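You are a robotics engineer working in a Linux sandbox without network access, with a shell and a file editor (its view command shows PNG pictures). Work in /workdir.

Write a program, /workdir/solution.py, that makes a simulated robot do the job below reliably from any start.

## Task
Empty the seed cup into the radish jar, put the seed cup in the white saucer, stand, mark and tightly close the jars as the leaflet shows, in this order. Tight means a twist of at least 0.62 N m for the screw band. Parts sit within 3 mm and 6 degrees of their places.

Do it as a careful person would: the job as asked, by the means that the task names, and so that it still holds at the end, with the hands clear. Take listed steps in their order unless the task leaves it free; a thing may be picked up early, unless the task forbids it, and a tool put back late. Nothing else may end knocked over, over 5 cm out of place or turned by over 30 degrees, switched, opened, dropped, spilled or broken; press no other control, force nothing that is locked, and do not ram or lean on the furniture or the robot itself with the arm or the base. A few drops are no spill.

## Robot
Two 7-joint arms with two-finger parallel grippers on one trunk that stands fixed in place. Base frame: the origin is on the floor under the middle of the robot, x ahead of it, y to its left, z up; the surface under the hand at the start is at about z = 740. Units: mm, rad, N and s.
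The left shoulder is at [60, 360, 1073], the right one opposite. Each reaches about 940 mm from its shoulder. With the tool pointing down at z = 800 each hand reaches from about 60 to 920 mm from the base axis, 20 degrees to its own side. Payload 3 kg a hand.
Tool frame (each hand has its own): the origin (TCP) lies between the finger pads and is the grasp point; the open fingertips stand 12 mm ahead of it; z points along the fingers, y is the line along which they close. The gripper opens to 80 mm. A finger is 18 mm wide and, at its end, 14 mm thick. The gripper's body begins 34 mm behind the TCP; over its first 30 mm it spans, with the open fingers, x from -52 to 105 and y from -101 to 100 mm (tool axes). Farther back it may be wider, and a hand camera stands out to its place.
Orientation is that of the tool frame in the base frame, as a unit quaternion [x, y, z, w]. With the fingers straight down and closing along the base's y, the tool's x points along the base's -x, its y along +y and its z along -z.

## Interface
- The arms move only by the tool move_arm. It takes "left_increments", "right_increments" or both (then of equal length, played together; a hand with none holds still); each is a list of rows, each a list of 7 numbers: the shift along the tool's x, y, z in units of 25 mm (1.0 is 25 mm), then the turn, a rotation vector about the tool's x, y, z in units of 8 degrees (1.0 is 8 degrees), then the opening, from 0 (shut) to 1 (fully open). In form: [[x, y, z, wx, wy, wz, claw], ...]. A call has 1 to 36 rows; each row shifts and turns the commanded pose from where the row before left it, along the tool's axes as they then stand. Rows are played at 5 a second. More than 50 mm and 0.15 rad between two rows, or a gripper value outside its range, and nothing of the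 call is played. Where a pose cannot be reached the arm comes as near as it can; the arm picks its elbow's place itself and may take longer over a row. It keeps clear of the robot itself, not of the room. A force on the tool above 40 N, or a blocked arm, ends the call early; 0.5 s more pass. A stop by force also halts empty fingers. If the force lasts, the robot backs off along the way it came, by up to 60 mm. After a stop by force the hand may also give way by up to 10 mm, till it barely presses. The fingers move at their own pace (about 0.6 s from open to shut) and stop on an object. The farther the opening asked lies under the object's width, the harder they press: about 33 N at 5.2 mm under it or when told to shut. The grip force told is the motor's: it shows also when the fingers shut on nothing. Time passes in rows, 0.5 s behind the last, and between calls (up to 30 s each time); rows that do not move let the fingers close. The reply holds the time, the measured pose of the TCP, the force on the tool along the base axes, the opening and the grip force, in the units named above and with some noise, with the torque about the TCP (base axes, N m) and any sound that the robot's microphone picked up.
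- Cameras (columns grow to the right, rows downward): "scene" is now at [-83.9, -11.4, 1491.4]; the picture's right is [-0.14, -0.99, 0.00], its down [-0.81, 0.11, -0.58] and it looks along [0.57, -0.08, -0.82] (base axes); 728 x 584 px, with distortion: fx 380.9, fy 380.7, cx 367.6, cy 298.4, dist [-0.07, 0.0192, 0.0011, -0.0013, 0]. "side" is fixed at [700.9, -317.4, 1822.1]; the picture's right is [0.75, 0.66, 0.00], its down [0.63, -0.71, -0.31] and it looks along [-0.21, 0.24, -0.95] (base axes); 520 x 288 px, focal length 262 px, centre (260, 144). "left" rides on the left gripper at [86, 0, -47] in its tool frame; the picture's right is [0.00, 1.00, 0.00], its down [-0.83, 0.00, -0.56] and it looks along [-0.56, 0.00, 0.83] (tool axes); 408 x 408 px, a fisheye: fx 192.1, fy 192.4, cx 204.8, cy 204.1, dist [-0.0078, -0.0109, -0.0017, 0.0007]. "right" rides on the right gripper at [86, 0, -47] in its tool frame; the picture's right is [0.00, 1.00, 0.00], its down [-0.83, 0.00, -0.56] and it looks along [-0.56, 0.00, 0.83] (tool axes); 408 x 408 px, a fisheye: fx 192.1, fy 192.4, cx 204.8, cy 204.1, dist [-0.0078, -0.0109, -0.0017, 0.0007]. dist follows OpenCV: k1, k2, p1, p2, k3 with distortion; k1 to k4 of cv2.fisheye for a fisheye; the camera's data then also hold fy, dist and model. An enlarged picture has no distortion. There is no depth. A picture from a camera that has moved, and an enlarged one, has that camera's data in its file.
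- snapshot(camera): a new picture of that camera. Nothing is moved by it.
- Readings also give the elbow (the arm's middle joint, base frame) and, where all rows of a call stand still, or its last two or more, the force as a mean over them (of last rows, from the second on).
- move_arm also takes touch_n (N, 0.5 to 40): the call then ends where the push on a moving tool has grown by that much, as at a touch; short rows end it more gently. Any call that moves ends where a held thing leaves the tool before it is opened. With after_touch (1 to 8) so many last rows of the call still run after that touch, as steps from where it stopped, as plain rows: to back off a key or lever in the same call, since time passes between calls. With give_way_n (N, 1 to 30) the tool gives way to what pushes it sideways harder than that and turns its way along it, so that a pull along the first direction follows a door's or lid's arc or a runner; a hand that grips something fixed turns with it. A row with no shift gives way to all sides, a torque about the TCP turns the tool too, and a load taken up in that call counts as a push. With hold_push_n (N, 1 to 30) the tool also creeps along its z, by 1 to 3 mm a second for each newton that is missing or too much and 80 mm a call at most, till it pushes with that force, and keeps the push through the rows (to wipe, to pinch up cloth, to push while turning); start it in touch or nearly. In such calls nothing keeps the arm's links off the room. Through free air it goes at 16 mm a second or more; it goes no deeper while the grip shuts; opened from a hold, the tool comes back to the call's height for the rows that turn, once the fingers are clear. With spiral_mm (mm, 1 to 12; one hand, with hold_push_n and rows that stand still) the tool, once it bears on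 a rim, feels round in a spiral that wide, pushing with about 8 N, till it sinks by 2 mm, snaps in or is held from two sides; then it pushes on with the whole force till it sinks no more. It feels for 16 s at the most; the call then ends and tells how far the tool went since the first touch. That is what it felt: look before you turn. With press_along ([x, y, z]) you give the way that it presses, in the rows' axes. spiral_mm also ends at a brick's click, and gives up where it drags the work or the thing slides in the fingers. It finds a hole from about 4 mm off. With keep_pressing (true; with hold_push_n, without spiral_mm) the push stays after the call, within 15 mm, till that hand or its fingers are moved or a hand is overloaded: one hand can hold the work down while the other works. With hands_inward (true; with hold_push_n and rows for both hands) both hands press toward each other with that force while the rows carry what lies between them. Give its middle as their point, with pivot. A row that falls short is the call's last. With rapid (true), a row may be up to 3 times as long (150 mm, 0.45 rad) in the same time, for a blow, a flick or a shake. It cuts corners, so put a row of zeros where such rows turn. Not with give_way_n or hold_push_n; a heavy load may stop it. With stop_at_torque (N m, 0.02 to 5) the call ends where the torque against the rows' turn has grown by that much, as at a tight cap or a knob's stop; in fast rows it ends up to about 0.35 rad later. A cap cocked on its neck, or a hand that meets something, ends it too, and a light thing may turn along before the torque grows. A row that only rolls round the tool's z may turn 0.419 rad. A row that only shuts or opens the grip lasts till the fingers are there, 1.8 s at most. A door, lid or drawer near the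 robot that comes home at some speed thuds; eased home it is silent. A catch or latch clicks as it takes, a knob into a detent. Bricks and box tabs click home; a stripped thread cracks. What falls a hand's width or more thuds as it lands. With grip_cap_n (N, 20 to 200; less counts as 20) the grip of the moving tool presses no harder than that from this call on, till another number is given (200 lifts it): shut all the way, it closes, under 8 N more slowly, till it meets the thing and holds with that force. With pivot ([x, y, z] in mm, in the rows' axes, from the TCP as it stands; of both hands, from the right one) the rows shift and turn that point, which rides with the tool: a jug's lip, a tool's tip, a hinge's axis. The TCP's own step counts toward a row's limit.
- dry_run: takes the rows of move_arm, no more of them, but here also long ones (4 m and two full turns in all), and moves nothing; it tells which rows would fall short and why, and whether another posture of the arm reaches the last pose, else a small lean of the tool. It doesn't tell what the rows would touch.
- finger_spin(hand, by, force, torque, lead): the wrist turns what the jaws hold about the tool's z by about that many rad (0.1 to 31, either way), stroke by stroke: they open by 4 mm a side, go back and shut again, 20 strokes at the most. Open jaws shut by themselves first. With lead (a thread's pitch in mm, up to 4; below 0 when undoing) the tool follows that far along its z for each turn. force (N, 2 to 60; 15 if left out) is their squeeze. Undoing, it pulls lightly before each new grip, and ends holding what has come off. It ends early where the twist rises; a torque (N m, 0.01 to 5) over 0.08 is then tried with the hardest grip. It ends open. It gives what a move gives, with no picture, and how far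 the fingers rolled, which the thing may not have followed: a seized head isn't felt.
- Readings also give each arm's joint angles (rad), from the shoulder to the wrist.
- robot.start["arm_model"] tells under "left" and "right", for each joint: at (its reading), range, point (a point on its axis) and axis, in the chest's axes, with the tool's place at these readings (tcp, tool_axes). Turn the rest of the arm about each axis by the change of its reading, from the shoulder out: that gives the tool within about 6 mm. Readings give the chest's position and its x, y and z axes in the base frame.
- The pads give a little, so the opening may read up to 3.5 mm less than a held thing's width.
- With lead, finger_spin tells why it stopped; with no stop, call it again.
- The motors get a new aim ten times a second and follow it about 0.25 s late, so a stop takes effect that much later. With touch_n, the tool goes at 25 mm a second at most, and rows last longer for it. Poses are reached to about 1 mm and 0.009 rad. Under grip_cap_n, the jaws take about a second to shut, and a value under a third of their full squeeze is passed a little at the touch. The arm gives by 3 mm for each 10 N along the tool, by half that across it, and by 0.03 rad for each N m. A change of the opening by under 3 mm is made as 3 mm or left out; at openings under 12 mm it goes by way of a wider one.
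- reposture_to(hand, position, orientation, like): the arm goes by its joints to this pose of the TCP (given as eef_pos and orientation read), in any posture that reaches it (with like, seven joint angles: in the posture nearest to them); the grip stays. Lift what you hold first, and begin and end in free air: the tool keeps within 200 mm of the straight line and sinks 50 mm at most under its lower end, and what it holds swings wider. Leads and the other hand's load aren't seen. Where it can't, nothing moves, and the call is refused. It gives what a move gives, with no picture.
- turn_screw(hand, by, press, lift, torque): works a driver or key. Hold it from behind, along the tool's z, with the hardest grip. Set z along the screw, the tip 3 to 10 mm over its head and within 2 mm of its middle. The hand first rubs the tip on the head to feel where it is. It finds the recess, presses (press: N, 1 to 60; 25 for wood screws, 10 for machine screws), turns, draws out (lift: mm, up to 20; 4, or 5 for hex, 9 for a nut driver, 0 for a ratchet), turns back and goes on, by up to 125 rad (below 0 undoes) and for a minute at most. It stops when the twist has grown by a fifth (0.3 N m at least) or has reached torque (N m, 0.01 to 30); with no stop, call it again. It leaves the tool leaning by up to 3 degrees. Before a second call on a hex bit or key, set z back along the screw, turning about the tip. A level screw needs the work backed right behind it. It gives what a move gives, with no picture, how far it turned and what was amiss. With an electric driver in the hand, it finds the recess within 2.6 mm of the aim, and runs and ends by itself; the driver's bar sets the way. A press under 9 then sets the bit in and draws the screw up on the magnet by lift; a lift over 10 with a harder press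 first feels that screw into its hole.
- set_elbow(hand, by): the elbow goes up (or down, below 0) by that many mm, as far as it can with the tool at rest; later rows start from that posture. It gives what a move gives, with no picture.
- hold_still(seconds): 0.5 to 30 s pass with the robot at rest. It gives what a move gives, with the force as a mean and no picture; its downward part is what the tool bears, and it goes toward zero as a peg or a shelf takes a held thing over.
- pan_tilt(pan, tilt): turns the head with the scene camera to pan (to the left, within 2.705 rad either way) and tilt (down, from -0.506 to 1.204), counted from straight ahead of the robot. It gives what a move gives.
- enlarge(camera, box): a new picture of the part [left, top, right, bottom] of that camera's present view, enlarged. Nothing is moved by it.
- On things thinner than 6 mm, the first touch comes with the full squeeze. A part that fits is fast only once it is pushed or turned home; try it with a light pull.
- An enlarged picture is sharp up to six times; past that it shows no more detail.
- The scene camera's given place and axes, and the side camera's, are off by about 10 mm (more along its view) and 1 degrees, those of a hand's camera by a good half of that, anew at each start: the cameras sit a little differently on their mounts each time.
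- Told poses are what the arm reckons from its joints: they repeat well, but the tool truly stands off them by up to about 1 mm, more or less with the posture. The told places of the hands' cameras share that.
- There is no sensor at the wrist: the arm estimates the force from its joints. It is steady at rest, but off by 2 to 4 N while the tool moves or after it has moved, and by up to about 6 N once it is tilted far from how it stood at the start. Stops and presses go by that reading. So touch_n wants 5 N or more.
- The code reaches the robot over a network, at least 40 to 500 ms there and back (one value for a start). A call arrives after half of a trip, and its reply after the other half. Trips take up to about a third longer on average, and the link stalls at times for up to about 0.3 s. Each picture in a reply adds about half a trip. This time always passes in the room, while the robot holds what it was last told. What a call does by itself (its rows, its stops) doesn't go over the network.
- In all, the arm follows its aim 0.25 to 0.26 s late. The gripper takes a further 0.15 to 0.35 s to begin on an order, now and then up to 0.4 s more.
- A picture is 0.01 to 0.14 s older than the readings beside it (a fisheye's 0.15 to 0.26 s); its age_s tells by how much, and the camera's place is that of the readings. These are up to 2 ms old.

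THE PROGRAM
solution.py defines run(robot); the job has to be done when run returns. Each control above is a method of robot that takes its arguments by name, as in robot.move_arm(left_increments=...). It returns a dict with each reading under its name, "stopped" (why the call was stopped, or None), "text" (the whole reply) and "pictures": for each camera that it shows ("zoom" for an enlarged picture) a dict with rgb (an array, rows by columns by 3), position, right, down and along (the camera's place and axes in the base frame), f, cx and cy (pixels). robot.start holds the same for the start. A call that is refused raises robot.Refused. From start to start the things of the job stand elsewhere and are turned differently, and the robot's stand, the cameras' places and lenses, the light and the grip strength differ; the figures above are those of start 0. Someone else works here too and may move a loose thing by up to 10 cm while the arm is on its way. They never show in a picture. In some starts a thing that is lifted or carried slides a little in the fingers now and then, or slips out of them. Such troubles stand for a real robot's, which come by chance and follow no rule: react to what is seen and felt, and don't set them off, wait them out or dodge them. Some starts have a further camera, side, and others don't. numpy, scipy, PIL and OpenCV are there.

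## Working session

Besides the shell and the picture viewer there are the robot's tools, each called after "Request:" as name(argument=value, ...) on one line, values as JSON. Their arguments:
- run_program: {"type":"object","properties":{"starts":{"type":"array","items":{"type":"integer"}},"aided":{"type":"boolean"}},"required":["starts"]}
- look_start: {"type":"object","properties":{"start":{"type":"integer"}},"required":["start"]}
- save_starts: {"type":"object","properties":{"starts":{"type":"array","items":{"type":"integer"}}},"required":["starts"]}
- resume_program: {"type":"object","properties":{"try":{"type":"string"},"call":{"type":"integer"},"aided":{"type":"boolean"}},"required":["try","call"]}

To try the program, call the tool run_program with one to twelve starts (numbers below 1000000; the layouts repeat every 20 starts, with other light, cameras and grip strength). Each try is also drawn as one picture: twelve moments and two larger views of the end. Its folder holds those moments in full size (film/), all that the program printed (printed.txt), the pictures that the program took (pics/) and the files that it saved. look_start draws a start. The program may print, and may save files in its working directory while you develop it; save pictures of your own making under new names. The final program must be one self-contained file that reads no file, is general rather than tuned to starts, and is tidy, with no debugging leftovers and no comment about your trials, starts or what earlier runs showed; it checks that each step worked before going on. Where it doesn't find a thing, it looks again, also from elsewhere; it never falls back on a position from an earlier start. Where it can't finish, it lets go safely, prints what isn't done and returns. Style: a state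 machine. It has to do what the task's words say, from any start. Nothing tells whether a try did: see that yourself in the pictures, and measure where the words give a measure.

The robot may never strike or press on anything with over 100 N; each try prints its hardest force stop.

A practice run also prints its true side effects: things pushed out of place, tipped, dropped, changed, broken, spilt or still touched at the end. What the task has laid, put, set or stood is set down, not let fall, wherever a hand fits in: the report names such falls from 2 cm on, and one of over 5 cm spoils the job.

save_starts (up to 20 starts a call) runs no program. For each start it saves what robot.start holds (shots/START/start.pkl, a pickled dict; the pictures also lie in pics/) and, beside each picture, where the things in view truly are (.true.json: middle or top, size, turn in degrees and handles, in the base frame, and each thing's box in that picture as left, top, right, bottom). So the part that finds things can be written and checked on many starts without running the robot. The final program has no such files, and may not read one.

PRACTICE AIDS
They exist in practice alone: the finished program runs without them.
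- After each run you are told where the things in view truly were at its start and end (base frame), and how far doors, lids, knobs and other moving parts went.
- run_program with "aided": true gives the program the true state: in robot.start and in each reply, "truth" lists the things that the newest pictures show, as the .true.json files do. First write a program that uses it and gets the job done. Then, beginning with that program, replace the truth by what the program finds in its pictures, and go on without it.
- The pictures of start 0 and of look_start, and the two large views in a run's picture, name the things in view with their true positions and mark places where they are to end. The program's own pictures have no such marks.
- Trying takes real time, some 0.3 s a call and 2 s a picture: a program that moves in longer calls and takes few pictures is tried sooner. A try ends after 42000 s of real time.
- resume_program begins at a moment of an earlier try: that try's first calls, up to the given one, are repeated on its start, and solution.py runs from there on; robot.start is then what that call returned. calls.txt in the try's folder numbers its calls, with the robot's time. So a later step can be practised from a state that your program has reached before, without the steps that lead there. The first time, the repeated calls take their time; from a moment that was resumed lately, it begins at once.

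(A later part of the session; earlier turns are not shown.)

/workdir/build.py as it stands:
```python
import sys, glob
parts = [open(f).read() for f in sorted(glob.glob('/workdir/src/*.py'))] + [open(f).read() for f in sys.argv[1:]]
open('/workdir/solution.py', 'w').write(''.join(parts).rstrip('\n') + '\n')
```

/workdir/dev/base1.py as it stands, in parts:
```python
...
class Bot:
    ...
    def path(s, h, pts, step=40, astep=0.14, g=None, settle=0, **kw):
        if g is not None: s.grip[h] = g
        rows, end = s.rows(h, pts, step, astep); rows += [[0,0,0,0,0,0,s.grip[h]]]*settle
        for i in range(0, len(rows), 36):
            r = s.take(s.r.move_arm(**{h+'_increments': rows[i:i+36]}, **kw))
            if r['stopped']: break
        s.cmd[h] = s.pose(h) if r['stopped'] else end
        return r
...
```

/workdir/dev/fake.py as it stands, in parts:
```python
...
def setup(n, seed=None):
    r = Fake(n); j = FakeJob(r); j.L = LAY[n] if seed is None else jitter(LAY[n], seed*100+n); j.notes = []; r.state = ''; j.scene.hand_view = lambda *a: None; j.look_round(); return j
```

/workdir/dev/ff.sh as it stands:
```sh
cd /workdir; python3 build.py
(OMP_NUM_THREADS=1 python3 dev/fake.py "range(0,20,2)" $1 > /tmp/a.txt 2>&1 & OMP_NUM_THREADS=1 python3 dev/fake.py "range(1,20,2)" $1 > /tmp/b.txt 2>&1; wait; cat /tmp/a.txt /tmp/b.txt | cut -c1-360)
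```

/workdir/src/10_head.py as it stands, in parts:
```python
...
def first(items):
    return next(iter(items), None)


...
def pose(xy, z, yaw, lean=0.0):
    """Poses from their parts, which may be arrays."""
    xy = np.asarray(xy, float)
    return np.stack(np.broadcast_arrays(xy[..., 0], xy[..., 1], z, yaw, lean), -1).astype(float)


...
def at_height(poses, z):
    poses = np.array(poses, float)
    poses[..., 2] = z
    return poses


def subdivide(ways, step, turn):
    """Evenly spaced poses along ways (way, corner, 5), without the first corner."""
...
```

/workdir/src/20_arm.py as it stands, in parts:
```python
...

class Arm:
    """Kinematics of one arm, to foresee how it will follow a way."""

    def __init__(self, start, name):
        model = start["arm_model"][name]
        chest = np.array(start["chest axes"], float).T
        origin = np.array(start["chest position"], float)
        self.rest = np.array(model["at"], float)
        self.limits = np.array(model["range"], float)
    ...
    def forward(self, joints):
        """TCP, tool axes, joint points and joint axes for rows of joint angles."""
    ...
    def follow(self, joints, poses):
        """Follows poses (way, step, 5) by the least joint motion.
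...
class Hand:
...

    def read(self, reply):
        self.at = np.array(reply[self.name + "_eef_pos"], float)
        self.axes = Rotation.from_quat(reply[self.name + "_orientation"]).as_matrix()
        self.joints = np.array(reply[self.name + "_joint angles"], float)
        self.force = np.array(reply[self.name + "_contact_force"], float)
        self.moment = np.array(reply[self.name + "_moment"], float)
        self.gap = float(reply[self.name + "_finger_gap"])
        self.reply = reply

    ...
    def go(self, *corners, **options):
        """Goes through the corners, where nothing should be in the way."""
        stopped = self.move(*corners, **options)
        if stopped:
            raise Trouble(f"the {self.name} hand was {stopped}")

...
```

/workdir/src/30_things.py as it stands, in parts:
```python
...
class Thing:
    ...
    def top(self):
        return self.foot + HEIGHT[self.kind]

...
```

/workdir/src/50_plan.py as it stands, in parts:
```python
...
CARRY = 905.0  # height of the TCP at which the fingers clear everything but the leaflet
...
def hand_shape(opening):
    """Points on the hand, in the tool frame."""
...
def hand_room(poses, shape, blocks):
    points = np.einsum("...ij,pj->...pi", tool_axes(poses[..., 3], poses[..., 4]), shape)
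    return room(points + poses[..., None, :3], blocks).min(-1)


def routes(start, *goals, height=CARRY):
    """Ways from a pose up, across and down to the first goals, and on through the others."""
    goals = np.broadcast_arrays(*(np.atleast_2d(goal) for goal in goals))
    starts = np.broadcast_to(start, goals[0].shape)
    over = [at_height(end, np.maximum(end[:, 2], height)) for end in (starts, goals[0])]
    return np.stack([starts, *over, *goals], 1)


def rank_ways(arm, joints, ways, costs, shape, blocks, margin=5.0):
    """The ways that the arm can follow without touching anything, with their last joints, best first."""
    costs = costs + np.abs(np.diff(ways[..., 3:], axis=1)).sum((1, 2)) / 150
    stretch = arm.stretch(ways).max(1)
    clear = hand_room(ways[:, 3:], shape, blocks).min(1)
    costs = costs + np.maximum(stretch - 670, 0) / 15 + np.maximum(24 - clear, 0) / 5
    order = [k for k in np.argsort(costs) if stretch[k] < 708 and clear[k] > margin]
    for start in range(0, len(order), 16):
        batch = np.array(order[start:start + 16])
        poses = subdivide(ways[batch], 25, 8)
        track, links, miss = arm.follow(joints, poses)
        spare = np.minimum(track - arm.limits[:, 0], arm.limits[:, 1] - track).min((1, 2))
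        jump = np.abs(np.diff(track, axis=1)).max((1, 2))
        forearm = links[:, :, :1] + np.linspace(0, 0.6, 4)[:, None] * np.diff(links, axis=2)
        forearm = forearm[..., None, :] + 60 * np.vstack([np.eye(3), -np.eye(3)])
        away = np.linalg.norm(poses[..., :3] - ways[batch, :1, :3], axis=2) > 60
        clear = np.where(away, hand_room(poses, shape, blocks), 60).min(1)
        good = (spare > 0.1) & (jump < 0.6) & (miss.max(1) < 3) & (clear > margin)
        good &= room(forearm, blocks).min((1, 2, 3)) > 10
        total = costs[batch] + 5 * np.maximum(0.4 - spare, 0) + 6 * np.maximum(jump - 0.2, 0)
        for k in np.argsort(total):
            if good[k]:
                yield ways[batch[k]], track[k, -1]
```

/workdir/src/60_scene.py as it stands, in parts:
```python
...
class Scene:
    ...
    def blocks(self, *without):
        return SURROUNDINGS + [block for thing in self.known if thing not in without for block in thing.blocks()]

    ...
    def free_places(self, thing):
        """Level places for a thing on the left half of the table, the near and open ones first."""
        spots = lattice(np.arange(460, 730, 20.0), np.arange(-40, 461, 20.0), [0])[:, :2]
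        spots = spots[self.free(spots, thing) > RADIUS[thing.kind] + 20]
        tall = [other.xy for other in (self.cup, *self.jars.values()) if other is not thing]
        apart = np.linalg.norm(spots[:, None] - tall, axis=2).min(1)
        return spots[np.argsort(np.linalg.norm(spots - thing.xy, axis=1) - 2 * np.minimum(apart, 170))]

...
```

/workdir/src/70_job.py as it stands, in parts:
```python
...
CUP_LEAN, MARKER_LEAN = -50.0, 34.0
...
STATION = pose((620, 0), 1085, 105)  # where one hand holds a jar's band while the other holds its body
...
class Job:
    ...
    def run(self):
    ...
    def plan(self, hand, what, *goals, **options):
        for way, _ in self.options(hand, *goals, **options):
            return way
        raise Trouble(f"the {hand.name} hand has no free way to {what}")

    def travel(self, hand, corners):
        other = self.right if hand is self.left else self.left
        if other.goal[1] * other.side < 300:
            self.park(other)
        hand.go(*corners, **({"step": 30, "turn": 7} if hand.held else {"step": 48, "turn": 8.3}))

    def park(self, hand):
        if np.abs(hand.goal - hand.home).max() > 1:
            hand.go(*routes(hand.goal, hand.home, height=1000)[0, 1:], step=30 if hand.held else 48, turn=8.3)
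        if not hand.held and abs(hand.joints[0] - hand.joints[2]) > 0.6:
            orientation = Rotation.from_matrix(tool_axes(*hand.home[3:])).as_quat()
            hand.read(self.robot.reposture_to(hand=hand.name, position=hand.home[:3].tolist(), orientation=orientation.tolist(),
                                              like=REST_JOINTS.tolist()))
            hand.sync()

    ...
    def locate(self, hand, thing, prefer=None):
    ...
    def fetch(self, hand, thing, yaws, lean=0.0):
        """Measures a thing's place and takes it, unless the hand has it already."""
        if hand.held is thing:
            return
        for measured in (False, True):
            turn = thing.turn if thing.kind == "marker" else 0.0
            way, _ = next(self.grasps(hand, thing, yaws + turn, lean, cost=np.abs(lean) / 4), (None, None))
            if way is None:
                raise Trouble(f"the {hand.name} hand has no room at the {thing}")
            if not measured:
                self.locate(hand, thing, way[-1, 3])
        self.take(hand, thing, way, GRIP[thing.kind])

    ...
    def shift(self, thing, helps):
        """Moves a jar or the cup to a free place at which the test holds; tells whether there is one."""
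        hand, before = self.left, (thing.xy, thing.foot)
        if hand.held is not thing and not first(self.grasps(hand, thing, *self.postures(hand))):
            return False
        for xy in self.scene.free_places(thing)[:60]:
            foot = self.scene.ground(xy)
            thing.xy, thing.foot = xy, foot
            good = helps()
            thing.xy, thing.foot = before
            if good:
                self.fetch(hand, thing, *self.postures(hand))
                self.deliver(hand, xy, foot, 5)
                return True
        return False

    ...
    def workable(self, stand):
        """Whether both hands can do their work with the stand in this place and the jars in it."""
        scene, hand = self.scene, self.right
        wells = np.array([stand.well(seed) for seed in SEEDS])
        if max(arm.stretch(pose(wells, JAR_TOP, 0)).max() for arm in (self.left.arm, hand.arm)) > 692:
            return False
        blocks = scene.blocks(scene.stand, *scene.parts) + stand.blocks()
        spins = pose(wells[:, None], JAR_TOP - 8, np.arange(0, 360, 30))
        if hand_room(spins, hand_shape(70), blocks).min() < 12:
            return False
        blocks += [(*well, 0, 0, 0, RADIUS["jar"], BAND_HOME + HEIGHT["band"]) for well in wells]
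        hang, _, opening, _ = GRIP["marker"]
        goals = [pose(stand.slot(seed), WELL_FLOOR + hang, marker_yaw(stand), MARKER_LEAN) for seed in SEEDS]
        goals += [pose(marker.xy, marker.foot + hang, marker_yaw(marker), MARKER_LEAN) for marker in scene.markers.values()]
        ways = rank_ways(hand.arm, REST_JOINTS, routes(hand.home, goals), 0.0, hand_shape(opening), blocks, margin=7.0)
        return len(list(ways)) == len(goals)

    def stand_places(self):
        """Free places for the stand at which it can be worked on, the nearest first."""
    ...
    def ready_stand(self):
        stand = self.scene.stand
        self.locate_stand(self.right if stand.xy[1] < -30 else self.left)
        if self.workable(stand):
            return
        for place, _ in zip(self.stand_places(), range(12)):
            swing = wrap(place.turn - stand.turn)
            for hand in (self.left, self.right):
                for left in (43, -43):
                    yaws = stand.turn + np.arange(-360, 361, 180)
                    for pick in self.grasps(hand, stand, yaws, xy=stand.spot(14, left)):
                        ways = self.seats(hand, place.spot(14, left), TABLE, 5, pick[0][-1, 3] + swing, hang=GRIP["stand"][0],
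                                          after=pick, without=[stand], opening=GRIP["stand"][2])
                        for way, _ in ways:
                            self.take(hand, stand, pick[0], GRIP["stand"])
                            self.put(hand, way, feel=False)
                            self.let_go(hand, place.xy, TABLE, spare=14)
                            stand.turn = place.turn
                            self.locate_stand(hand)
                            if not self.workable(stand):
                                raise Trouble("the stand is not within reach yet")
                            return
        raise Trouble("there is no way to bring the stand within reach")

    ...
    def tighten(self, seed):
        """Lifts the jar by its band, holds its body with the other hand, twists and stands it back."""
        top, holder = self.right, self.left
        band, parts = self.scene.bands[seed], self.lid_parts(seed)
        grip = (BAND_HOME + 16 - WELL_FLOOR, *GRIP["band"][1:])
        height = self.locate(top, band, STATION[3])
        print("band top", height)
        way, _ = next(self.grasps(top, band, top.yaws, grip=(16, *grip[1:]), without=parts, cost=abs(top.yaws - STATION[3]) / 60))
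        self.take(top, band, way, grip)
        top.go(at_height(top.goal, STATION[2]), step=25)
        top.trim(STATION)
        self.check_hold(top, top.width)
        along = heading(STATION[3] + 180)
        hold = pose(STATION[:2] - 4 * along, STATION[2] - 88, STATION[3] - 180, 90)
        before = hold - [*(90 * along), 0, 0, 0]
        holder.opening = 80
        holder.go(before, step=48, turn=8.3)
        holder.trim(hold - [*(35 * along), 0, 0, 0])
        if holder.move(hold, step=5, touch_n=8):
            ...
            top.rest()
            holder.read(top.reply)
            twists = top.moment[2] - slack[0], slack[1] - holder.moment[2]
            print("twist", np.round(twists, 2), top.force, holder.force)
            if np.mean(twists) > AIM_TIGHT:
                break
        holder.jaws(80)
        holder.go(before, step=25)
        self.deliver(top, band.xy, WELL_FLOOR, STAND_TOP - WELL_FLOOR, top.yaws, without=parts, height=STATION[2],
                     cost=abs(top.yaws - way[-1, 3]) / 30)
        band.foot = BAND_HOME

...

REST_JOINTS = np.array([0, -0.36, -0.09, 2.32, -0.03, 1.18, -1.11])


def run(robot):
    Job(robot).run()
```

```bash
cd /workdir && python3 - <<'E'
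p='src/50_plan.py'; s=open(p).read()
s=s.replace("blocks, margin=5.0):","blocks, margin=5.0, reserve=0.1):").replace("(spare > 0.1)","(spare > reserve)")
open(p,'w').write(s)
p='src/20_arm.py'; s=open(p).read()
s=s.replace('''    def read(self, reply):''','''    def easy_joints(self, goal):
        """The joint angles with which the arm comes from its home to a pose."""
        return self.arm.follow(HOME_JOINTS, subdivide(np.array([[self.home, goal]]), 25, 8))[0][0, -1]

    def read(self, reply):''')
s=s.replace('''class Arm:''','''HOME_JOINTS = np.array([0, -0.36, -0.09, 2.32, -0.03, 1.18, -1.11])  # elbow up


class Arm:''')
open(p,'w').write(s)
p='src/70_job.py'; s=open(p).read()
s=s.replace('''REST_JOINTS = np.array([0, -0.36, -0.09, 2.32, -0.03, 1.18, -1.11])


''','').replace("REST_JOINTS","HOME_JOINTS")
s=s.replace("blocks, margin=7.0)","blocks, 7.0, 0.3)")
s=s.replace("if not hand.held and abs(hand.joints[0] - hand.joints[2]) > 0.6:","if not hand.held and np.abs(hand.joints - HOME_JOINTS).max() > 0.25:")
s=s.replace('''        for measured in (False, True):
''','''        if np.abs(hand.joints - hand.easy_joints(hand.goal)).max() > 0.6:
            self.park(hand)
        for measured in (False, True):
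''')
s=s.replace('''        top.go(at_height(top.goal, STATION[2]), step=25)
''','''        self.travel(top, self.plan(top, "the other hand", STATION, without=parts, height=CARRY + 90)[1:])
''').replace("without=parts, height=STATION[2],\n                     cost","without=parts, cost")
s=s.replace('''        if self.workable(stand):
            return
        for place, _ in zip(self.stand_places(), range(12)):''','''        if self.workable(stand):
            return
        for jar in sorted(self.scene.jars.values(), key=lambda jar: jar.xy[1]):
            if jar.xy[1] < 200 and not first(self.stand_places()):
                self.shift(jar, lambda: jar.xy[1] > 250)
        for place in islice(self.stand_places(), 12):''')
open(p,'w').write(s)
p='src/60_scene.py'; s=open(p).read()
s=s.replace("- 2 * np.minimum(apart, 170))]","- 2 * np.minimum(apart, 170) - np.minimum(spots[:, 1], 200))]")
s=s.replace("np.arange(460, 730, 20.0)","np.arange(460, 790, 20.0)")
open(p,'w').write(s)
p='src/70_job.py'; s=open(p).read()
s=s.replace("self.scene.free_places(thing)[:60]","self.scene.free_places(thing)")
open(p,'w').write(s)
E
python3 - <<'E'
import sys; sys.path.insert(0,'/workdir/dev')
import subprocess; subprocess.run('python3 /workdir/build.py', shell=True)
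from fake import *
j = setup(0); print(j.left.easy_joints(j.left.home).round(2), j.right.easy_joints(j.right.home).round(2))
E
bash dev/ff.sh
```

```text
[ 0.   -0.36 -0.09  2.32 -0.03  1.18 -1.11] [ 0.   -0.36 -0.09  2.32 -0.03  1.18 -1.11]
0 674s 376 calls cpu 5 stand ([697.0, -4.0], 8.0) -> [685.   0.] 0 ['cup:120/-50', 'stand:-172'] Done.
2 673s 376 calls cpu 7 stand ([617.0, 8.0], 1.0) -> [685.   0.] 0 ['cup:-180/-50', 'stand:-179'] Done.
4 692s 390 calls cpu 6 stand ([620.0, 46.0], 63.0) -> [640.  45.] 60 ['radish jar:-60', 'cup:-75/-50', 'stand:63'] Done.
6 676s 378 calls cpu 9 stand ([683.0, -16.0], -3.0) -> [655.  15.] 60 ['cup:-120/-50', 'stand:-3'] Done.
8 710s 388 calls cpu 10 stand ([794.0, 59.0], 96.0) -> [685.  30.] 15 ['cup:120/-50', 'lentil jar:-165', 'stand:-84'] Done.
10 114s 54 calls cpu 18 stand ([709.0, -9.0], 26.0) -> [709.  -9.] 26 [] Trying to bring the stand within reach: there is no way to bring the stand within reach
12 112s 53 calls cpu 44 stand ([614.0, 45.0], 5.0) -> [614.  45.] 5 [] Trying to bring the stand within reach: there is no way to bring the stand within reach
14 675s 376 calls cpu 6 stand ([613.0, 60.0], 82.0) -> [613.  60.] 82 ['cup:-90', 'cup:90/-50'] Done.
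16 661s 374 calls cpu 5 stand ([705.0, 46.0], -4.0) -> [685.  30.] 15 ['cup:-60/-50', 'stand:-184'] Done.
18 706s 390 calls cpu 9 stand ([728.0, 39.0], -1.0) -> [685.  30.] 15 ['cup:105/-50', 'radish jar:-120', 'stand:-181'] Done.
1 145s 68 calls cpu 55 stand ([615.0, -37.0], 104.0) -> [615. -37.] 104 [] Trying to bring the stand within reach: there is no way to bring the stand within reach
3 94s 41 calls cpu 31 stand ([572.0, 3.0], -90.0) -> [572.   3.] -90 [] Trying to bring the stand within reach: there is no way to bring the stand within reach
5 96s 42 calls cpu 70 stand ([556.0, -97.0], -90.0) -> [556. -97.] -90 [] Trying to bring the stand within reach: there is no way to bring the stand within reach
7 99s 41 calls cpu 70 stand ([601.0, -6.0], -39.0) -> [601.  -6.] -39 [] Trying to bring the stand within reach: there is no way to bring the stand within reach
9 117s 53 calls cpu 56 stand ([676.0, 48.0], 5.0) -> [676.  48.] 5 [] Trying to bring the stand within reach: there is no way to bring the stand within reach
11 94s 40 calls cpu 50 stand ([643.0, -5.0], -16.0) -> [643.  -5.] -16 [] Trying to bring the stand within reach: there is no way to bring the stand within reach
13 681s 375 calls cpu 8 stand ([776.0, 0.0], 63.0) -> [685.   0.] 0 ['cup:-165/-50', 'stand:-117'] Done.
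15 100s 41 calls cpu 63 stand ([552.0, -12.0], 88.0) -> [552. -12.] 88 [] Trying to bring the stand within reach: there is no way to bring the stand within reach
17 676s 377 calls cpu 11 stand ([712.0, 35.0], -4.0) -> [655.  15.] 75 ['cup:-60/-50', 'stand:-184'] Done.
19 147s 68 calls cpu 56 stand ([598.0, -81.0], -113.0) -> [598. -81.] -113 [] Trying to bring the stand within reach: there is no way to bring the stand within reach
```

```bash
cd /workdir && cat > dev/t6.py <<'E'
import sys; sys.path.insert(0,'/workdir/dev')
from fake import *
np.set_printoptions(precision=2, suppress=True, linewidth=220)
j = setup(0); R = j.right
for dq in (0, 0.5, 1.0, -0.5):
    q = HOME_JOINTS + np.array([dq, 0, -dq, 0, 0, 0, 0]); q = R.arm.follow(q, np.array([[R.home]*6]))[0][0,-1]
    print('swivel', dq, q, 'elbow', R.arm.forward(q[None])[2][0,3].round())
    turns = np.arange(-45, 121, 15.)
    print('       ', ' '.join(f'{t:6.0f}' for t in turns))
    for x, y in ((520,-80),(520,0),(520,80),(570,-80),(570,0),(570,80),(570,140),(630,0),(630,100)):
        P = subdivide(routes(R.home, pose((x,y), 792, turns, 34)), 25, 8); tr, lk, miss = R.arm.follow(q, P)
        sp = np.minimum(tr - R.arm.limits[:,0], R.arm.limits[:,1]-tr).min(1); jump = np.abs(np.diff(tr,axis=1)).max((1,2))
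        print(f'{x},{y:4}', ' '.join(f'{100*s.min():3.0f}:{s.argmin()+1}{"*" if u>.35 else " "}' for s, u in zip(sp, jump)))
E
OMP_NUM_THREADS=1 python3 dev/t6.py
```

```text
swivel 0 [ 0.   -0.36 -0.09  2.32 -0.03  1.18 -1.11] elbow [  27. -367. 1398.]
           -45    -30    -15      0     15     30     45     60     75     90    105    120
520, -80 -43:7* -31:7* -20:7* -13:7* -43:7* -13:6*  43:4   46:4   49:4   52:4   54:4   57:4 
520,   0 -39:7  -27:7  -17:7*  -9:7* -15:7*  15:6    5:6   49:4   52:4   54:4   56:4   58:4 
520,  80 -33:7  -21:7   -9:7    1:7    7:7   27:6   25:6   29:6   55:4   56:4   58:4   59:4 
570, -80 -31:7* -21:7* -13:7* -15:7*  13:6*   9:6   52:4   55:4   57:4   59:4   61:4   63:4 
570,   0 -27:7  -15:7   -5:7    1:7   14:7   23:6   22:6   35:6   59:4   61:4   62:4   63:4 
570,  80 -21:7   -8:7    4:7   17:7   39:7   36:6   33:6   42:6   61:4   62:4   63:4   64:4 
570, 140 -14:7   -2:7   12:7   28:7   54:7   47:6   42:6   48:6   62:4   63:4   64:4   64:4 
630,   0 -11:7    2:7   15:7   34:7   40:6   33:6   37:6   55:6   66:4   67:4   67:4   68:4 
630, 100  -2:7   11:7   27:7   48:7   61:6   48:6   47:6   57:6   67:4   67:4   68:4   68:4 
swivel 0.5 [ 0.46 -0.41 -0.49  2.32 -0.2   1.2  -0.97] elbow [  25. -421. 1392.]
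           -45    -30    -15      0     15     30     45     60     75     90    105    120
520, -80 -36:7  -30:7  -25:7* -27:7*  -8:6*  35:5*  41:4   44:4   48:4   51:4   54:4   56:4 
520,   0 -31:7  -22:7  -15:7  -13:7  -44:7*  15:6   46:4   48:4   51:4   53:4   55:4   57:4 
520,  80 -24:7  -12:7   -2:7    7:7   35:7   29:6   21:6   52:4   54:4   56:4   57:4   59:4 
570, -80 -23:7  -16:7  -13:7  -37:7*  18:6   46:6*  51:4   54:4   56:4   59:4   61:4   62:4 
570,   0 -17:7   -7:7    2:7   14:7   31:6   21:6   54:6   57:4   58:4   60:4   62:4   63:4 
570,  80 -10:7    3:7   17:7   40:7   47:6   36:6   33:6   59:4   60:4   62:4   63:4   64:4 
570, 140  -4:7   10:7   27:7   52:7   58:4   46:6   43:6   55:6   62:4   63:4   63:4   64:4 
630,   0   3:7   17:7   40:7   54:6   40:6   33:6   47:6   64:4   65:4   66:4   67:4   68:4 
630, 100  10:7   27:7   49:7   63:4   58:6   49:6   51:6   66:4   66:4   67:4   68:4   66:4 
swivel 1.0 [ 0.77 -0.5  -0.75  2.31 -0.35  1.24 -0.84] elbow [  28. -469. 1379.]
           -45    -30    -15      0     15     30     45     60     75     90    105    120
520, -80 -30:7  -26:7  -27:7  -38:7*   2:6*  38:4*  40:4*   9:1*  14:1*  16:1*  17:1*  18:1*
520,   0 -23:7  -15:7  -10:7  -13:7   24:6    7:6   46:4   48:4   50:4   53:4   55:4   57:4 
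520,  80 -14:7   -3:7    9:7   26:7   42:6   29:6   50:4   52:4   54:4   56:4   57:4   59:4 
570, -80 -14:7   -8:7   -6:7   30:6   16:6   48:4   51:4   53:4   56:4   58:4   61:4   62:4*
570,   0  -6:7    5:7   19:7   49:6   31:6   10:6   54:4   56:4   58:4   60:4   62:4   63:4 
570,  80   1:7   16:7   37:7   55:4   47:6   36:6   54:6   59:4   60:4   62:4   63:4   64:4 
570, 140   7:7   24:7   46:7   58:4   58:4   48:6   49:6   61:4   62:4   63:4   64:4   64:4 
630,   0  17:7   38:7   59:4   54:6   40:6   24:6   63:4   64:4   66:4   67:4   67:4   68:4 
630, 100  23:7   44:7   62:4   63:4   60:6   53:6   64:6   66:4   67:4   67:4   68:4   64:4 
swivel -0.5 [-0.46 -0.38  0.33  2.32  0.13  1.19 -1.25] elbow [  33. -316. 1395.]
           -45    -30    -15      0     15     30     45     60     75     90    105    120
520, -80  40:4   39:4   38:4   27:6*  -3:7*   2:6   39:5*  47:4   50:4   53:4   55:4   58:4 
520,   0  45:4   44:4   44:4   44:6*  -2:7*   5:6*  14:6   21:6   46:6   55:4   57:4   59:4 
520,  80  49:4   49:4   49:4    2:7*  12:7*   4:7   25:6   31:6   46:6   58:4   59:4   60:4 
570, -80  48:4   47:4* -10:7*  -5:7* -38:7*  14:6   15:6   32:6   58:4   60:4   62:4   63:4 
570,   0  50:7* -18:7*  -6:7*   4:7*   4:7*  21:6   25:6   36:6   57:6   62:4   63:4   64:4 
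570,  80  49:7* -13:7*  -0:7*  13:7   25:7   36:6   33:6   41:6   56:6   63:4   64:4   65:4 
570, 140 -20:7*  -7:7    6:7   21:7   37:7   58:6   43:6   47:6   60:6   64:4   65:4   65:4 
630,   0 -18:7*  -5:7*   8:7   20:7   38:7   33:6   37:6   49:6   67:4   67:4   68:4   68:4 
630, 100 -10:7    3:7   17:7   34:7   58:7   52:6   47:6   55:6   67:4   68:4   68:4   67:2 
```

```bash
cd /workdir && cat > dev/t6.py <<'E'
import sys; sys.path.insert(0,'/workdir/dev')
from fake import *
np.set_printoptions(precision=2, suppress=True, linewidth=220)
j = setup(0); R = j.right
def swivel(arm, q, home, y):
    for _ in range(400):
        q = arm.follow(q + np.array([.02,0,-.02,0,0,0,0]), np.array([[home]*2]))[0][0,-1]
        if arm.forward(q[None])[2][0,3,1] < y: break
    return q
for ey in (-360, -470, -530, -580):
    q = swivel(R.arm, HOME_JOINTS, R.home, ey)
    print('swivel', q, 'elbow', R.arm.forward(q[None])[2][0,3].round())
    turns = np.arange(-45, 121, 15.)
    print('       ', ' '.join(f'{t:6.0f}' for t in turns), 'elbow y min')
    for x, y in ((520,-80),(520,0),(520,80),(570,-80),(570,0),(570,80),(630,0),(690,-180),(690,-260),(690,-450),(850,-200)):
        P = subdivide(routes(R.home, pose((x,y), 792, turns, 34)), 25, 8); tr, lk, miss = R.arm.follow(q, P)
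        sp = np.minimum(tr - R.arm.limits[:,0], R.arm.limits[:,1]-tr).min(1); jump = np.abs(np.diff(tr,axis=1)).max((1,2))
        print(f'{x},{y:4}', ' '.join(f'{100*s.min():3.0f}:{s.argmin()+1}{"*" if u>.35 else " "}' for s, u in zip(sp, jump)), lk[:,:,1,1].min().round())
E
OMP_NUM_THREADS=1 python3 dev/t6.py
```

```text
swivel [ 0.02 -0.36 -0.1   2.32 -0.04  1.18 -1.11] elbow [  27. -369. 1398.]
           -45    -30    -15      0     15     30     45     60     75     90    105    120 elbow y min
520, -80 -42:7* -31:7* -21:7* -14:7* -44:7* -13:6*  43:4   46:4   49:4   52:4   54:4   57:4  -372.0
520,   0 -39:7  -27:7  -17:7*  -9:7* -16:7*  15:6    4:6   49:4   52:4   54:4   56:4   58:4  -370.0
520,  80 -33:7  -21:7   -9:7    1:7    7:7   28:6   25:6   29:6   55:4   56:4   58:4   59:4  -369.0
570, -80 -30:7* -21:7* -13:7* -16:7*  14:6*   9:6   52:4   55:4   57:4   59:4   61:4   63:4  -371.0
570,   0 -26:7  -15:7   -5:7    1:7   23:7   23:6   21:6   36:6   59:4   61:4   62:4   63:4  -370.0
570,  80 -20:7   -8:7    4:7   17:7   41:7   36:6   33:6   42:6   61:4   62:4   63:4   64:4  -369.0
630,   0 -10:7    2:7   15:7   36:7   40:6   33:6   37:6   56:6   66:4   67:4   67:4   68:4  -369.0
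690,-180   4:7   17:7   53:7   35:6   29:6   32:6   63:6   70:4   70:4   71:4   71:4   71:4  -371.0
690,-260   5:7*  20:7*  38:6   27:6   23:6   50:6   69:4   70:4   71:4   71:4   71:4   71:4  -376.0
690,-450  49:7   35:6   25:6   14:6   69:6   71:4   71:4   71:4   71:4   71:4   71:4   72:4  -495.0
850,-200  49:4   62:2   64:2   67:2   67:6   69:2   64:4   54:4   38:4    6:4  -43:4  -48:4* -377.0
swivel [ 0.78 -0.51 -0.75  2.31 -0.36  1.24 -0.84] elbow [  28. -471. 1379.]
           -45    -30    -15      0     15     30     45     60     75     90    105    120 elbow y min
520, -80 -30:7  -26:7  -27:7  -38:7*   3:6*  38:4*  40:4*   9:1*  14:1   16:1   18:1   18:1  -476.0
520,   0 -22:7  -15:7  -10:7  -13:7   24:6    6:6   46:4   48:4   50:4   53:4   55:4   57:4  -473.0
520,  80 -14:7   -2:7    9:7   27:7   42:6   29:6   50:4   52:4   54:4   56:4   57:4   59:4  -472.0
570, -80 -14:7   -8:7   -6:7   30:6   16:6   48:4   51:4   53:4   56:4   58:4   61:4*  62:4* -472.0
570,   0  -6:7    5:7   20:7   49:6   31:6    9:6   54:4   56:4   58:4   60:4   62:4   63:4  -471.0
570,  80   2:7   17:7   37:7   55:4   47:6   36:6   56:6   59:4   60:4   62:4   63:4   64:4  -471.0
630,   0  18:7   39:7   59:4   54:6   40:6   32:6   63:4   64:4   66:4   67:4   67:4   68:4  -471.0
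690,-180  54:7   63:4   50:6   34:6   63:6   67:4   69:4   70:4   71:4   71:4   72:4   72:4  -471.0
690,-260  62:4   55:6   38:6   46:6   66:4   68:4   69:4   70:4   71:4   72:4   72:4*  72:4* -471.0
690,-450  54:6   35:6   65:6   67:4   69:4   71:4*  72:4*  52:3   56:3*  57:3*  56:3*  56:3  -583.0
850,-200  36:2   40:2   47:2   54:2   59:2   61:2   58:4   49:4   33:4    1:4  -50:4  -27:4* -471.0
swivel [ 1.05 -0.67 -0.95  2.29 -0.55  1.33 -0.68] elbow [  39. -532. 1350.]
           -45    -30    -15      0     15     30     45     60     75     90    105    120 elbow y min
520, -80 -20:7  -18:7  -25:7  -58:7   11:6  -77:1* -33:1   -8:1   15:1   33:1   42:1   43:1  -548.0
520,   0 -10:7   -2:7    6:7   33:7   26:6   44:4* -77:1* -38:1  -12:1    7:1   18:1   21:1  -539.0
520,  80  -1:7   13:7   32:7   49:4   42:6   20:6* -117:1* -67:1  -37:1  -17:1   -6:1   -2:1  -535.0
570, -80   1:7   11:7   36:7   32:6    6:6* -91:1* -36:1   -5:1   18:1   32:1   38:1   38:1  -540.0
570,   0  10:7   27:7   52:4   47:6   29:6  -138:1* -71:1  -33:1   -7:1    9:1   16:1   17:1  -535.0
570,  80  18:7   38:7   56:4   56:4   50:6   52:6* -96:1* -57:1  -30:1  -14:1   -6:1   -4:1  -532.0
630,   0  40:7   60:4   60:4   59:6   47:6* -99:1* -58:1  -25:1   -3:1    8:1   11:1   10:1  -532.0
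690,-180  63:4   64:4   56:6* -49:1* -75:1  -28:1    8:1   31:1   42:1   46:1   44:1   38:1  -543.0
690,-260  62:4   60:6* -21:1* -112:3  -44:1    2:1   34:1   52:1   61:1   53:2   48:2   44:2  -566.0
690,-450   4:3* -21:3  -104:3  -37:3    8:3   40:3   60:3   57:2   50:2   45:2   41:2   39:2  -627.0
850,-200 -37:1  -35:1  -33:1  -29:1  -18:1   -2:1   10:1   15:1   13:1    1:1  -46:4  -46:4* -532.0
swivel [ 1.22 -0.85 -1.03  2.27 -0.71  1.44 -0.55] elbow [  56. -581. 1313.]
           -45    -30    -15      0     15     30     45     60     75     90    105    120 elbow y min
520, -80  -6:7   -2:7   -1:7   24:6   11:6* -61:1* -74:1* -40:1   23:1   49:1   49:2   41:2  -605.0
520,   0   6:7   19:7   40:7   44:6   26:6* -53:1* -128:1* -68:1   -7:1   23:1   32:1   33:1  -593.0
520,  80  16:7   35:7   51:4   52:4  -51:1* -65:1  -81:1  -86:1  -28:1   -1:1    9:1   11:1  -587.0
570, -80  23:7   45:7   51:4  -18:1* -25:1* -41:1* -81:1  -19:1   34:1   48:1   43:2   37:2  -598.0
570,   0  31:7   54:4   54:4  -35:1* -42:1  -47:1  -90:1* -40:1    8:1   24:1   29:1   28:1  -589.0
570,  80  37:7   58:4   58:4  -54:1* -58:1  -61:1  -70:1  -48:1  -14:1    2:1    7:1    6:1  -584.0
630,   0  60:2  -36:1* -42:1* -42:1  -42:1  -42:1  -45:1   -9:1   13:1   21:1   23:1   19:1  -584.0
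690,-180 -14:1  -12:1   -9:1   -6:1   -3:1   -2:1   25:1   47:1   44:2   35:2   30:2   27:2  -597.0
690,-260  -6:7    4:1    8:1   12:1   18:1   16:3   51:3   52:2   40:2   33:2   29:2   27:2  -611.0
690,-450   7:7   20:7   29:3   32:3   33:3   59:3   47:2   36:2   30:2   26:2   25:2   24:2  -651.0
850,-200 -29:1  -22:1  -16:1   -9:1    1:1   12:1   21:1   24:1   19:2    5:4  -49:4  -33:4* -581.0
```

```bash
cd /workdir && python3 - <<'E'
p='src/20_arm.py'; s=open(p).read()
s=s.replace('''HOME_JOINTS = np.array([0, -0.36, -0.09, 2.32, -0.03, 1.18, -1.11])  # elbow up
''','''# Joint angles at a hand's home. With the elbow out, the wrist is freer to lean the hand forward.
ELBOW_UP = np.array([0, -0.36, -0.09, 2.32, -0.03, 1.18, -1.11])
ELBOW_OUT = np.array([0.7, -0.48, -0.68, 2.31, -0.32, 1.23, -0.87])
''')
s=s.replace('''    def easy_joints(self, goal):
        """The joint angles with which the arm comes from its home to a pose."""
        return self.arm.follow(HOME_JOINTS, subdivide(np.array([[self.home, goal]]), 25, 8))[0][0, -1]
''','''    def strayed(self, posture):
        """Whether the arm stands otherwise than if it had come straight from this posture at its home."""
        track = self.arm.follow(posture, subdivide(np.array([[self.home, self.goal]]), 25, 8))[0]
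        return np.abs(track[0, -1] - self.joints).max() > 0.35
''')
open(p,'w').write(s)
p='src/70_job.py'; s=open(p).read()
s=s.replace("def park(self, hand):","def park(self, hand, posture=ELBOW_UP):")
s=s.replace("if not hand.held and np.abs(hand.joints - HOME_JOINTS).max() > 0.25:","if not hand.held and hand.strayed(posture):")
s=s.replace("like=HOME_JOINTS.tolist()","like=posture.tolist()")
s=s.replace('''        if np.abs(hand.joints - hand.easy_joints(hand.goal)).max() > 0.6:
            self.park(hand)
''','''        posture = ELBOW_OUT if thing.kind == "marker" else ELBOW_UP
        if hand.strayed(posture):
            self.park(hand, posture)
''')
s=s.replace("hand.arm, HOME_JOINTS, routes","hand.arm, ELBOW_OUT, routes").replace("blocks, 7.0, 0.3)","blocks, 7.0, 0.22)")
s=s.replace('''        height = self.locate(top, band, STATION[3])''','''        if top.strayed(ELBOW_UP):
            self.park(top)
        height = self.locate(top, band, STATION[3])''')
open(p,'w').write(s)
E
bash dev/ff.sh
```

```text
0 684s 379 calls cpu 5 stand ([697.0, -4.0], 8.0) -> [685.   0.] 0 ['cup:120/-50', 'stand:-172'] Done.
2 655s 364 calls cpu 5 stand ([617.0, 8.0], 1.0) -> [617.   8.] 1 ['cup:-180/-50'] Done.
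4 694s 383 calls cpu 6 stand ([620.0, 46.0], 63.0) -> [620.  46.] 63 ['radish jar:-60', 'cup:-75/-50'] Done.
6 680s 380 calls cpu 5 stand ([683.0, -16.0], -3.0) -> [655.   0.] 0 ['cup:-120/-50', 'stand:-3'] Done.
8 717s 391 calls cpu 9 stand ([794.0, 59.0], 96.0) -> [685.  30.] 15 ['cup:120/-50', 'lentil jar:-165', 'stand:-84'] Done.
10 695s 391 calls cpu 7 stand ([709.0, -9.0], 26.0) -> [670. -15.] 0 ['radish jar:-90', 'cup:-135/-50', 'stand:-154'] Done.
12 112s 53 calls cpu 42 stand ([614.0, 45.0], 5.0) -> [614.  45.] 5 [] Trying to bring the stand within reach: there is no way to bring the stand within reach
14 697s 382 calls cpu 5 stand ([613.0, 60.0], 82.0) -> [613.  60.] 82 ['cup:-90', 'cup:90/-50'] Done.
16 670s 377 calls cpu 5 stand ([705.0, 46.0], -4.0) -> [685.  30.] 15 ['cup:-60/-50', 'stand:-184'] Done.
18 706s 390 calls cpu 9 stand ([728.0, 39.0], -1.0) -> [685.  30.] 15 ['cup:105/-50', 'radish jar:-120', 'stand:-181'] Done.
1 710s 395 calls cpu 9 stand ([615.0, -37.0], 104.0) -> [610. -30.] 75 ['radish jar:-60', 'cup:120/-50', 'stand:-76'] Trying to mark the mung jar: the right hand has no free way to a view Done.
3 94s 41 calls cpu 29 stand ([572.0, 3.0], -90.0) -> [572.   3.] -90 [] Trying to bring the stand within reach: there is no way to bring the stand within reach
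5 94s 41 calls cpu 68 stand ([556.0, -97.0], -90.0) -> [556. -97.] -90 [] Trying to bring the stand within reach: there is no way to bring the stand within reach
7 99s 41 calls cpu 70 stand ([601.0, -6.0], -39.0) -> [601.  -6.] -39 [] Trying to bring the stand within reach: there is no way to bring the stand within reach
9 117s 53 calls cpu 57 stand ([676.0, 48.0], 5.0) -> [676.  48.] 5 [] Trying to bring the stand within reach: there is no way to bring the stand within reach
11 665s 377 calls cpu 5 stand ([643.0, -5.0], -16.0) -> [640.   0.] 0 ['cup:-165/-50', 'stand:-196'] Done.
13 688s 379 calls cpu 8 stand ([776.0, 0.0], 63.0) -> [685.   0.] 0 ['cup:-165/-50', 'stand:-117'] Done.
15 694s 384 calls cpu 5 stand ([552.0, -12.0], 88.0) -> [580. -15.] 90 ['cup:75/-50', 'stand:-92'] Trying to mark the lentil jar: the right hand has no free way to a view Done.
17 674s 378 calls cpu 5 stand ([712.0, 35.0], -4.0) -> [670.  15.] 0 ['cup:-60/-50', 'stand:-184'] Done.
19 147s 68 calls cpu 59 stand ([598.0, -81.0], -113.0) -> [598. -81.] -113 [] Trying to bring the stand within reach: there is no way to bring the stand within reach
```

```bash
cd /workdir && cat > dev/t5.py <<'E'
import sys; sys.path.insert(0,'/workdir/dev')
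from fake import *
np.set_printoptions(precision=2, suppress=True, linewidth=220)
keep = S.rank_ways
for n in (12, 3, 5, 7, 9, 19):
    j = setup(n); h = j.right
    for post in (ELBOW_UP, ELBOW_OUT):
        goals = [pose(m.xy, 786, m.turn + d, MARKER_LEAN) for d in (0, 180) for m in j.scene.markers.values()]
        P = subdivide(routes(h.home, goals), 25, 8); tr, lk, miss = h.arm.follow(post, P)
        sp = np.minimum(tr - h.arm.limits[:,0], h.arm.limits[:,1]-tr).min(1); jump = np.abs(np.diff(tr,axis=1)).max((1,2))
        print(n, [f'{100*s.min():3.0f}:{s.argmin()+1}/{u:.2f}' for s, u in zip(sp, jump)], hand_room(P[:,8:], hand_shape(58), j.scene.blocks(*j.scene.parts)).min(1))
E
OMP_NUM_THREADS=1 python3 dev/t5.py
```

```text
12 [' 23:6/0.09', ' 33:6/0.18', ' 27:6/0.11', ' 41:4/0.16', ' 26:4/0.24', ' 37:4/0.19'] [9.06 9.06 9.06 9.06 0.   0.  ]
12 [' 65:6/0.17', ' 31:6/0.12', ' 10:6/0.39', ' 26:7/0.34', ' 23:4/0.27', ' 35:4/0.30'] [9.06 9.06 9.06 9.06 0.   0.  ]
3 [' 20:6/0.12', ' 28:6/0.15', ' 23:6/0.09', ' 41:7/0.17', ' 39:4/0.19', ' 45:4/0.16'] [9.06 9.06 9.06 9.06 0.   0.  ]
3 [' 67:4/0.18', ' 21:6/0.16', ' 56:6/0.20', ' 20:7/0.36', ' 36:4/0.28', ' 31:7/0.32'] [9.06 9.06 9.06 9.06 0.   0.  ]
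5 [' 17:6/0.12', ' 33:6/0.22', ' 24:6/0.14', ' 48:7/0.17', ' 40:4/0.20', ' 53:4/0.16'] [9.06 9.06 9.06 9.06 9.06 9.06]
5 [' 62:4/0.22', ' 32:6/0.13', ' 11:6/0.35', ' 27:7/0.40', ' 37:4/0.30', ' 38:7/0.36'] [9.06 9.06 9.06 9.06 9.06 9.06]
7 [' 16:6/0.16', ' 24:6/0.12', ' 20:6/0.10', ' 36:7/0.17', ' 47:4/0.16', ' 47:7/0.16'] [9.06 9.06 9.06 9.06 9.06 9.06]
7 [' 67:4/0.19', ' 42:6/0.43', ' 65:4/0.18', ' 15:7/0.37', ' 35:7/0.30', ' 25:7/0.35'] [9.06 9.06 9.06 9.06 9.06 9.06]
9 [' 22:6/0.09', ' 34:6/0.19', ' 27:6/0.13', ' 44:4/0.16', ' 25:4/0.25', ' 39:4/0.18'] [9.06 9.06 9.06 9.06 9.06 9.06]
9 [' 63:6/0.18', ' 34:6/0.11', ' 14:6/0.31', ' 28:7/0.34', ' 22:4/0.27', ' 37:4/0.30'] [9.06 9.06 9.06 9.06 9.06 9.06]
19 [' 13:6/0.18', ' 25:6/0.13', ' 19:6/0.10', ' 37:7/0.17', ' 47:4/0.16', ' 48:7/0.16'] [9.06 9.06 9.06 9.06 0.   9.06]
19 [' 66:4/0.20', ' 12:6/0.36', ' 64:6/0.19', ' 17:7/0.34', ' 37:7/0.30', ' 26:7/0.36'] [9.06 9.06 9.06 9.06 0.   9.06]
```

```bash
cd /workdir && sed -n 1,125p src/70_job.py | grep -n "def \|plan(" ; grep -n "self.plan\|next(" src/70_job.py | cut -c1-170
```

```text
18:def marker_yaw(holder):
26:    def __init__(self, robot):
42:    def run(self):
62:    def options(self, hand, *goals, cost=0.0, without=(), opening=None, after=None, height=None, margin=5.0):
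69:    def plan(self, hand, what, *goals, **options):
74:    def travel(self, hand, corners):
80:    def park(self, hand, posture=ELBOW_UP):
89:    def park_both(self):
95:    def look_round(self):
102:    def hover(self, hand, xy, z, yaws, prefer=None):
108:        self.travel(hand, self.plan(hand, "a view", goals, cost=cost)[1:])
112:    def lens(hand, height):
116:    def measure(self, hand, kind, xy, z, turn=None, prefer=None, within=20.0):
108:        self.travel(hand, self.plan(hand, "a view", goals, cost=cost)[1:])
151:            self.travel(hand, self.plan(hand, "a view", goal)[1:])
230:            way, _ = next(self.grasps(hand, thing, yaws + turn, lean, cost=np.abs(lean) / 4), (None, None))
266:        way, _ = next(self.seats(hand, xy, foot, depth, yaws, hand.lean, opening=hand.width + spare, **options), (None, None))
341:        way, _ = next(self.pours(hand), (None, None))
454:        way = self.plan(hand, "the band", at_height(goal, band.top + 22), goal, without=[band, *self.lid_parts(seed)])
489:        way, _ = next(self.grasps(top, band, top.yaws, grip=(16, *grip[1:]), without=parts, cost=abs(top.yaws - STATION[3]) / 60))
491:        self.travel(top, self.plan(top, "the other hand", STATION, without=parts, height=CARRY + 90)[1:])
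```

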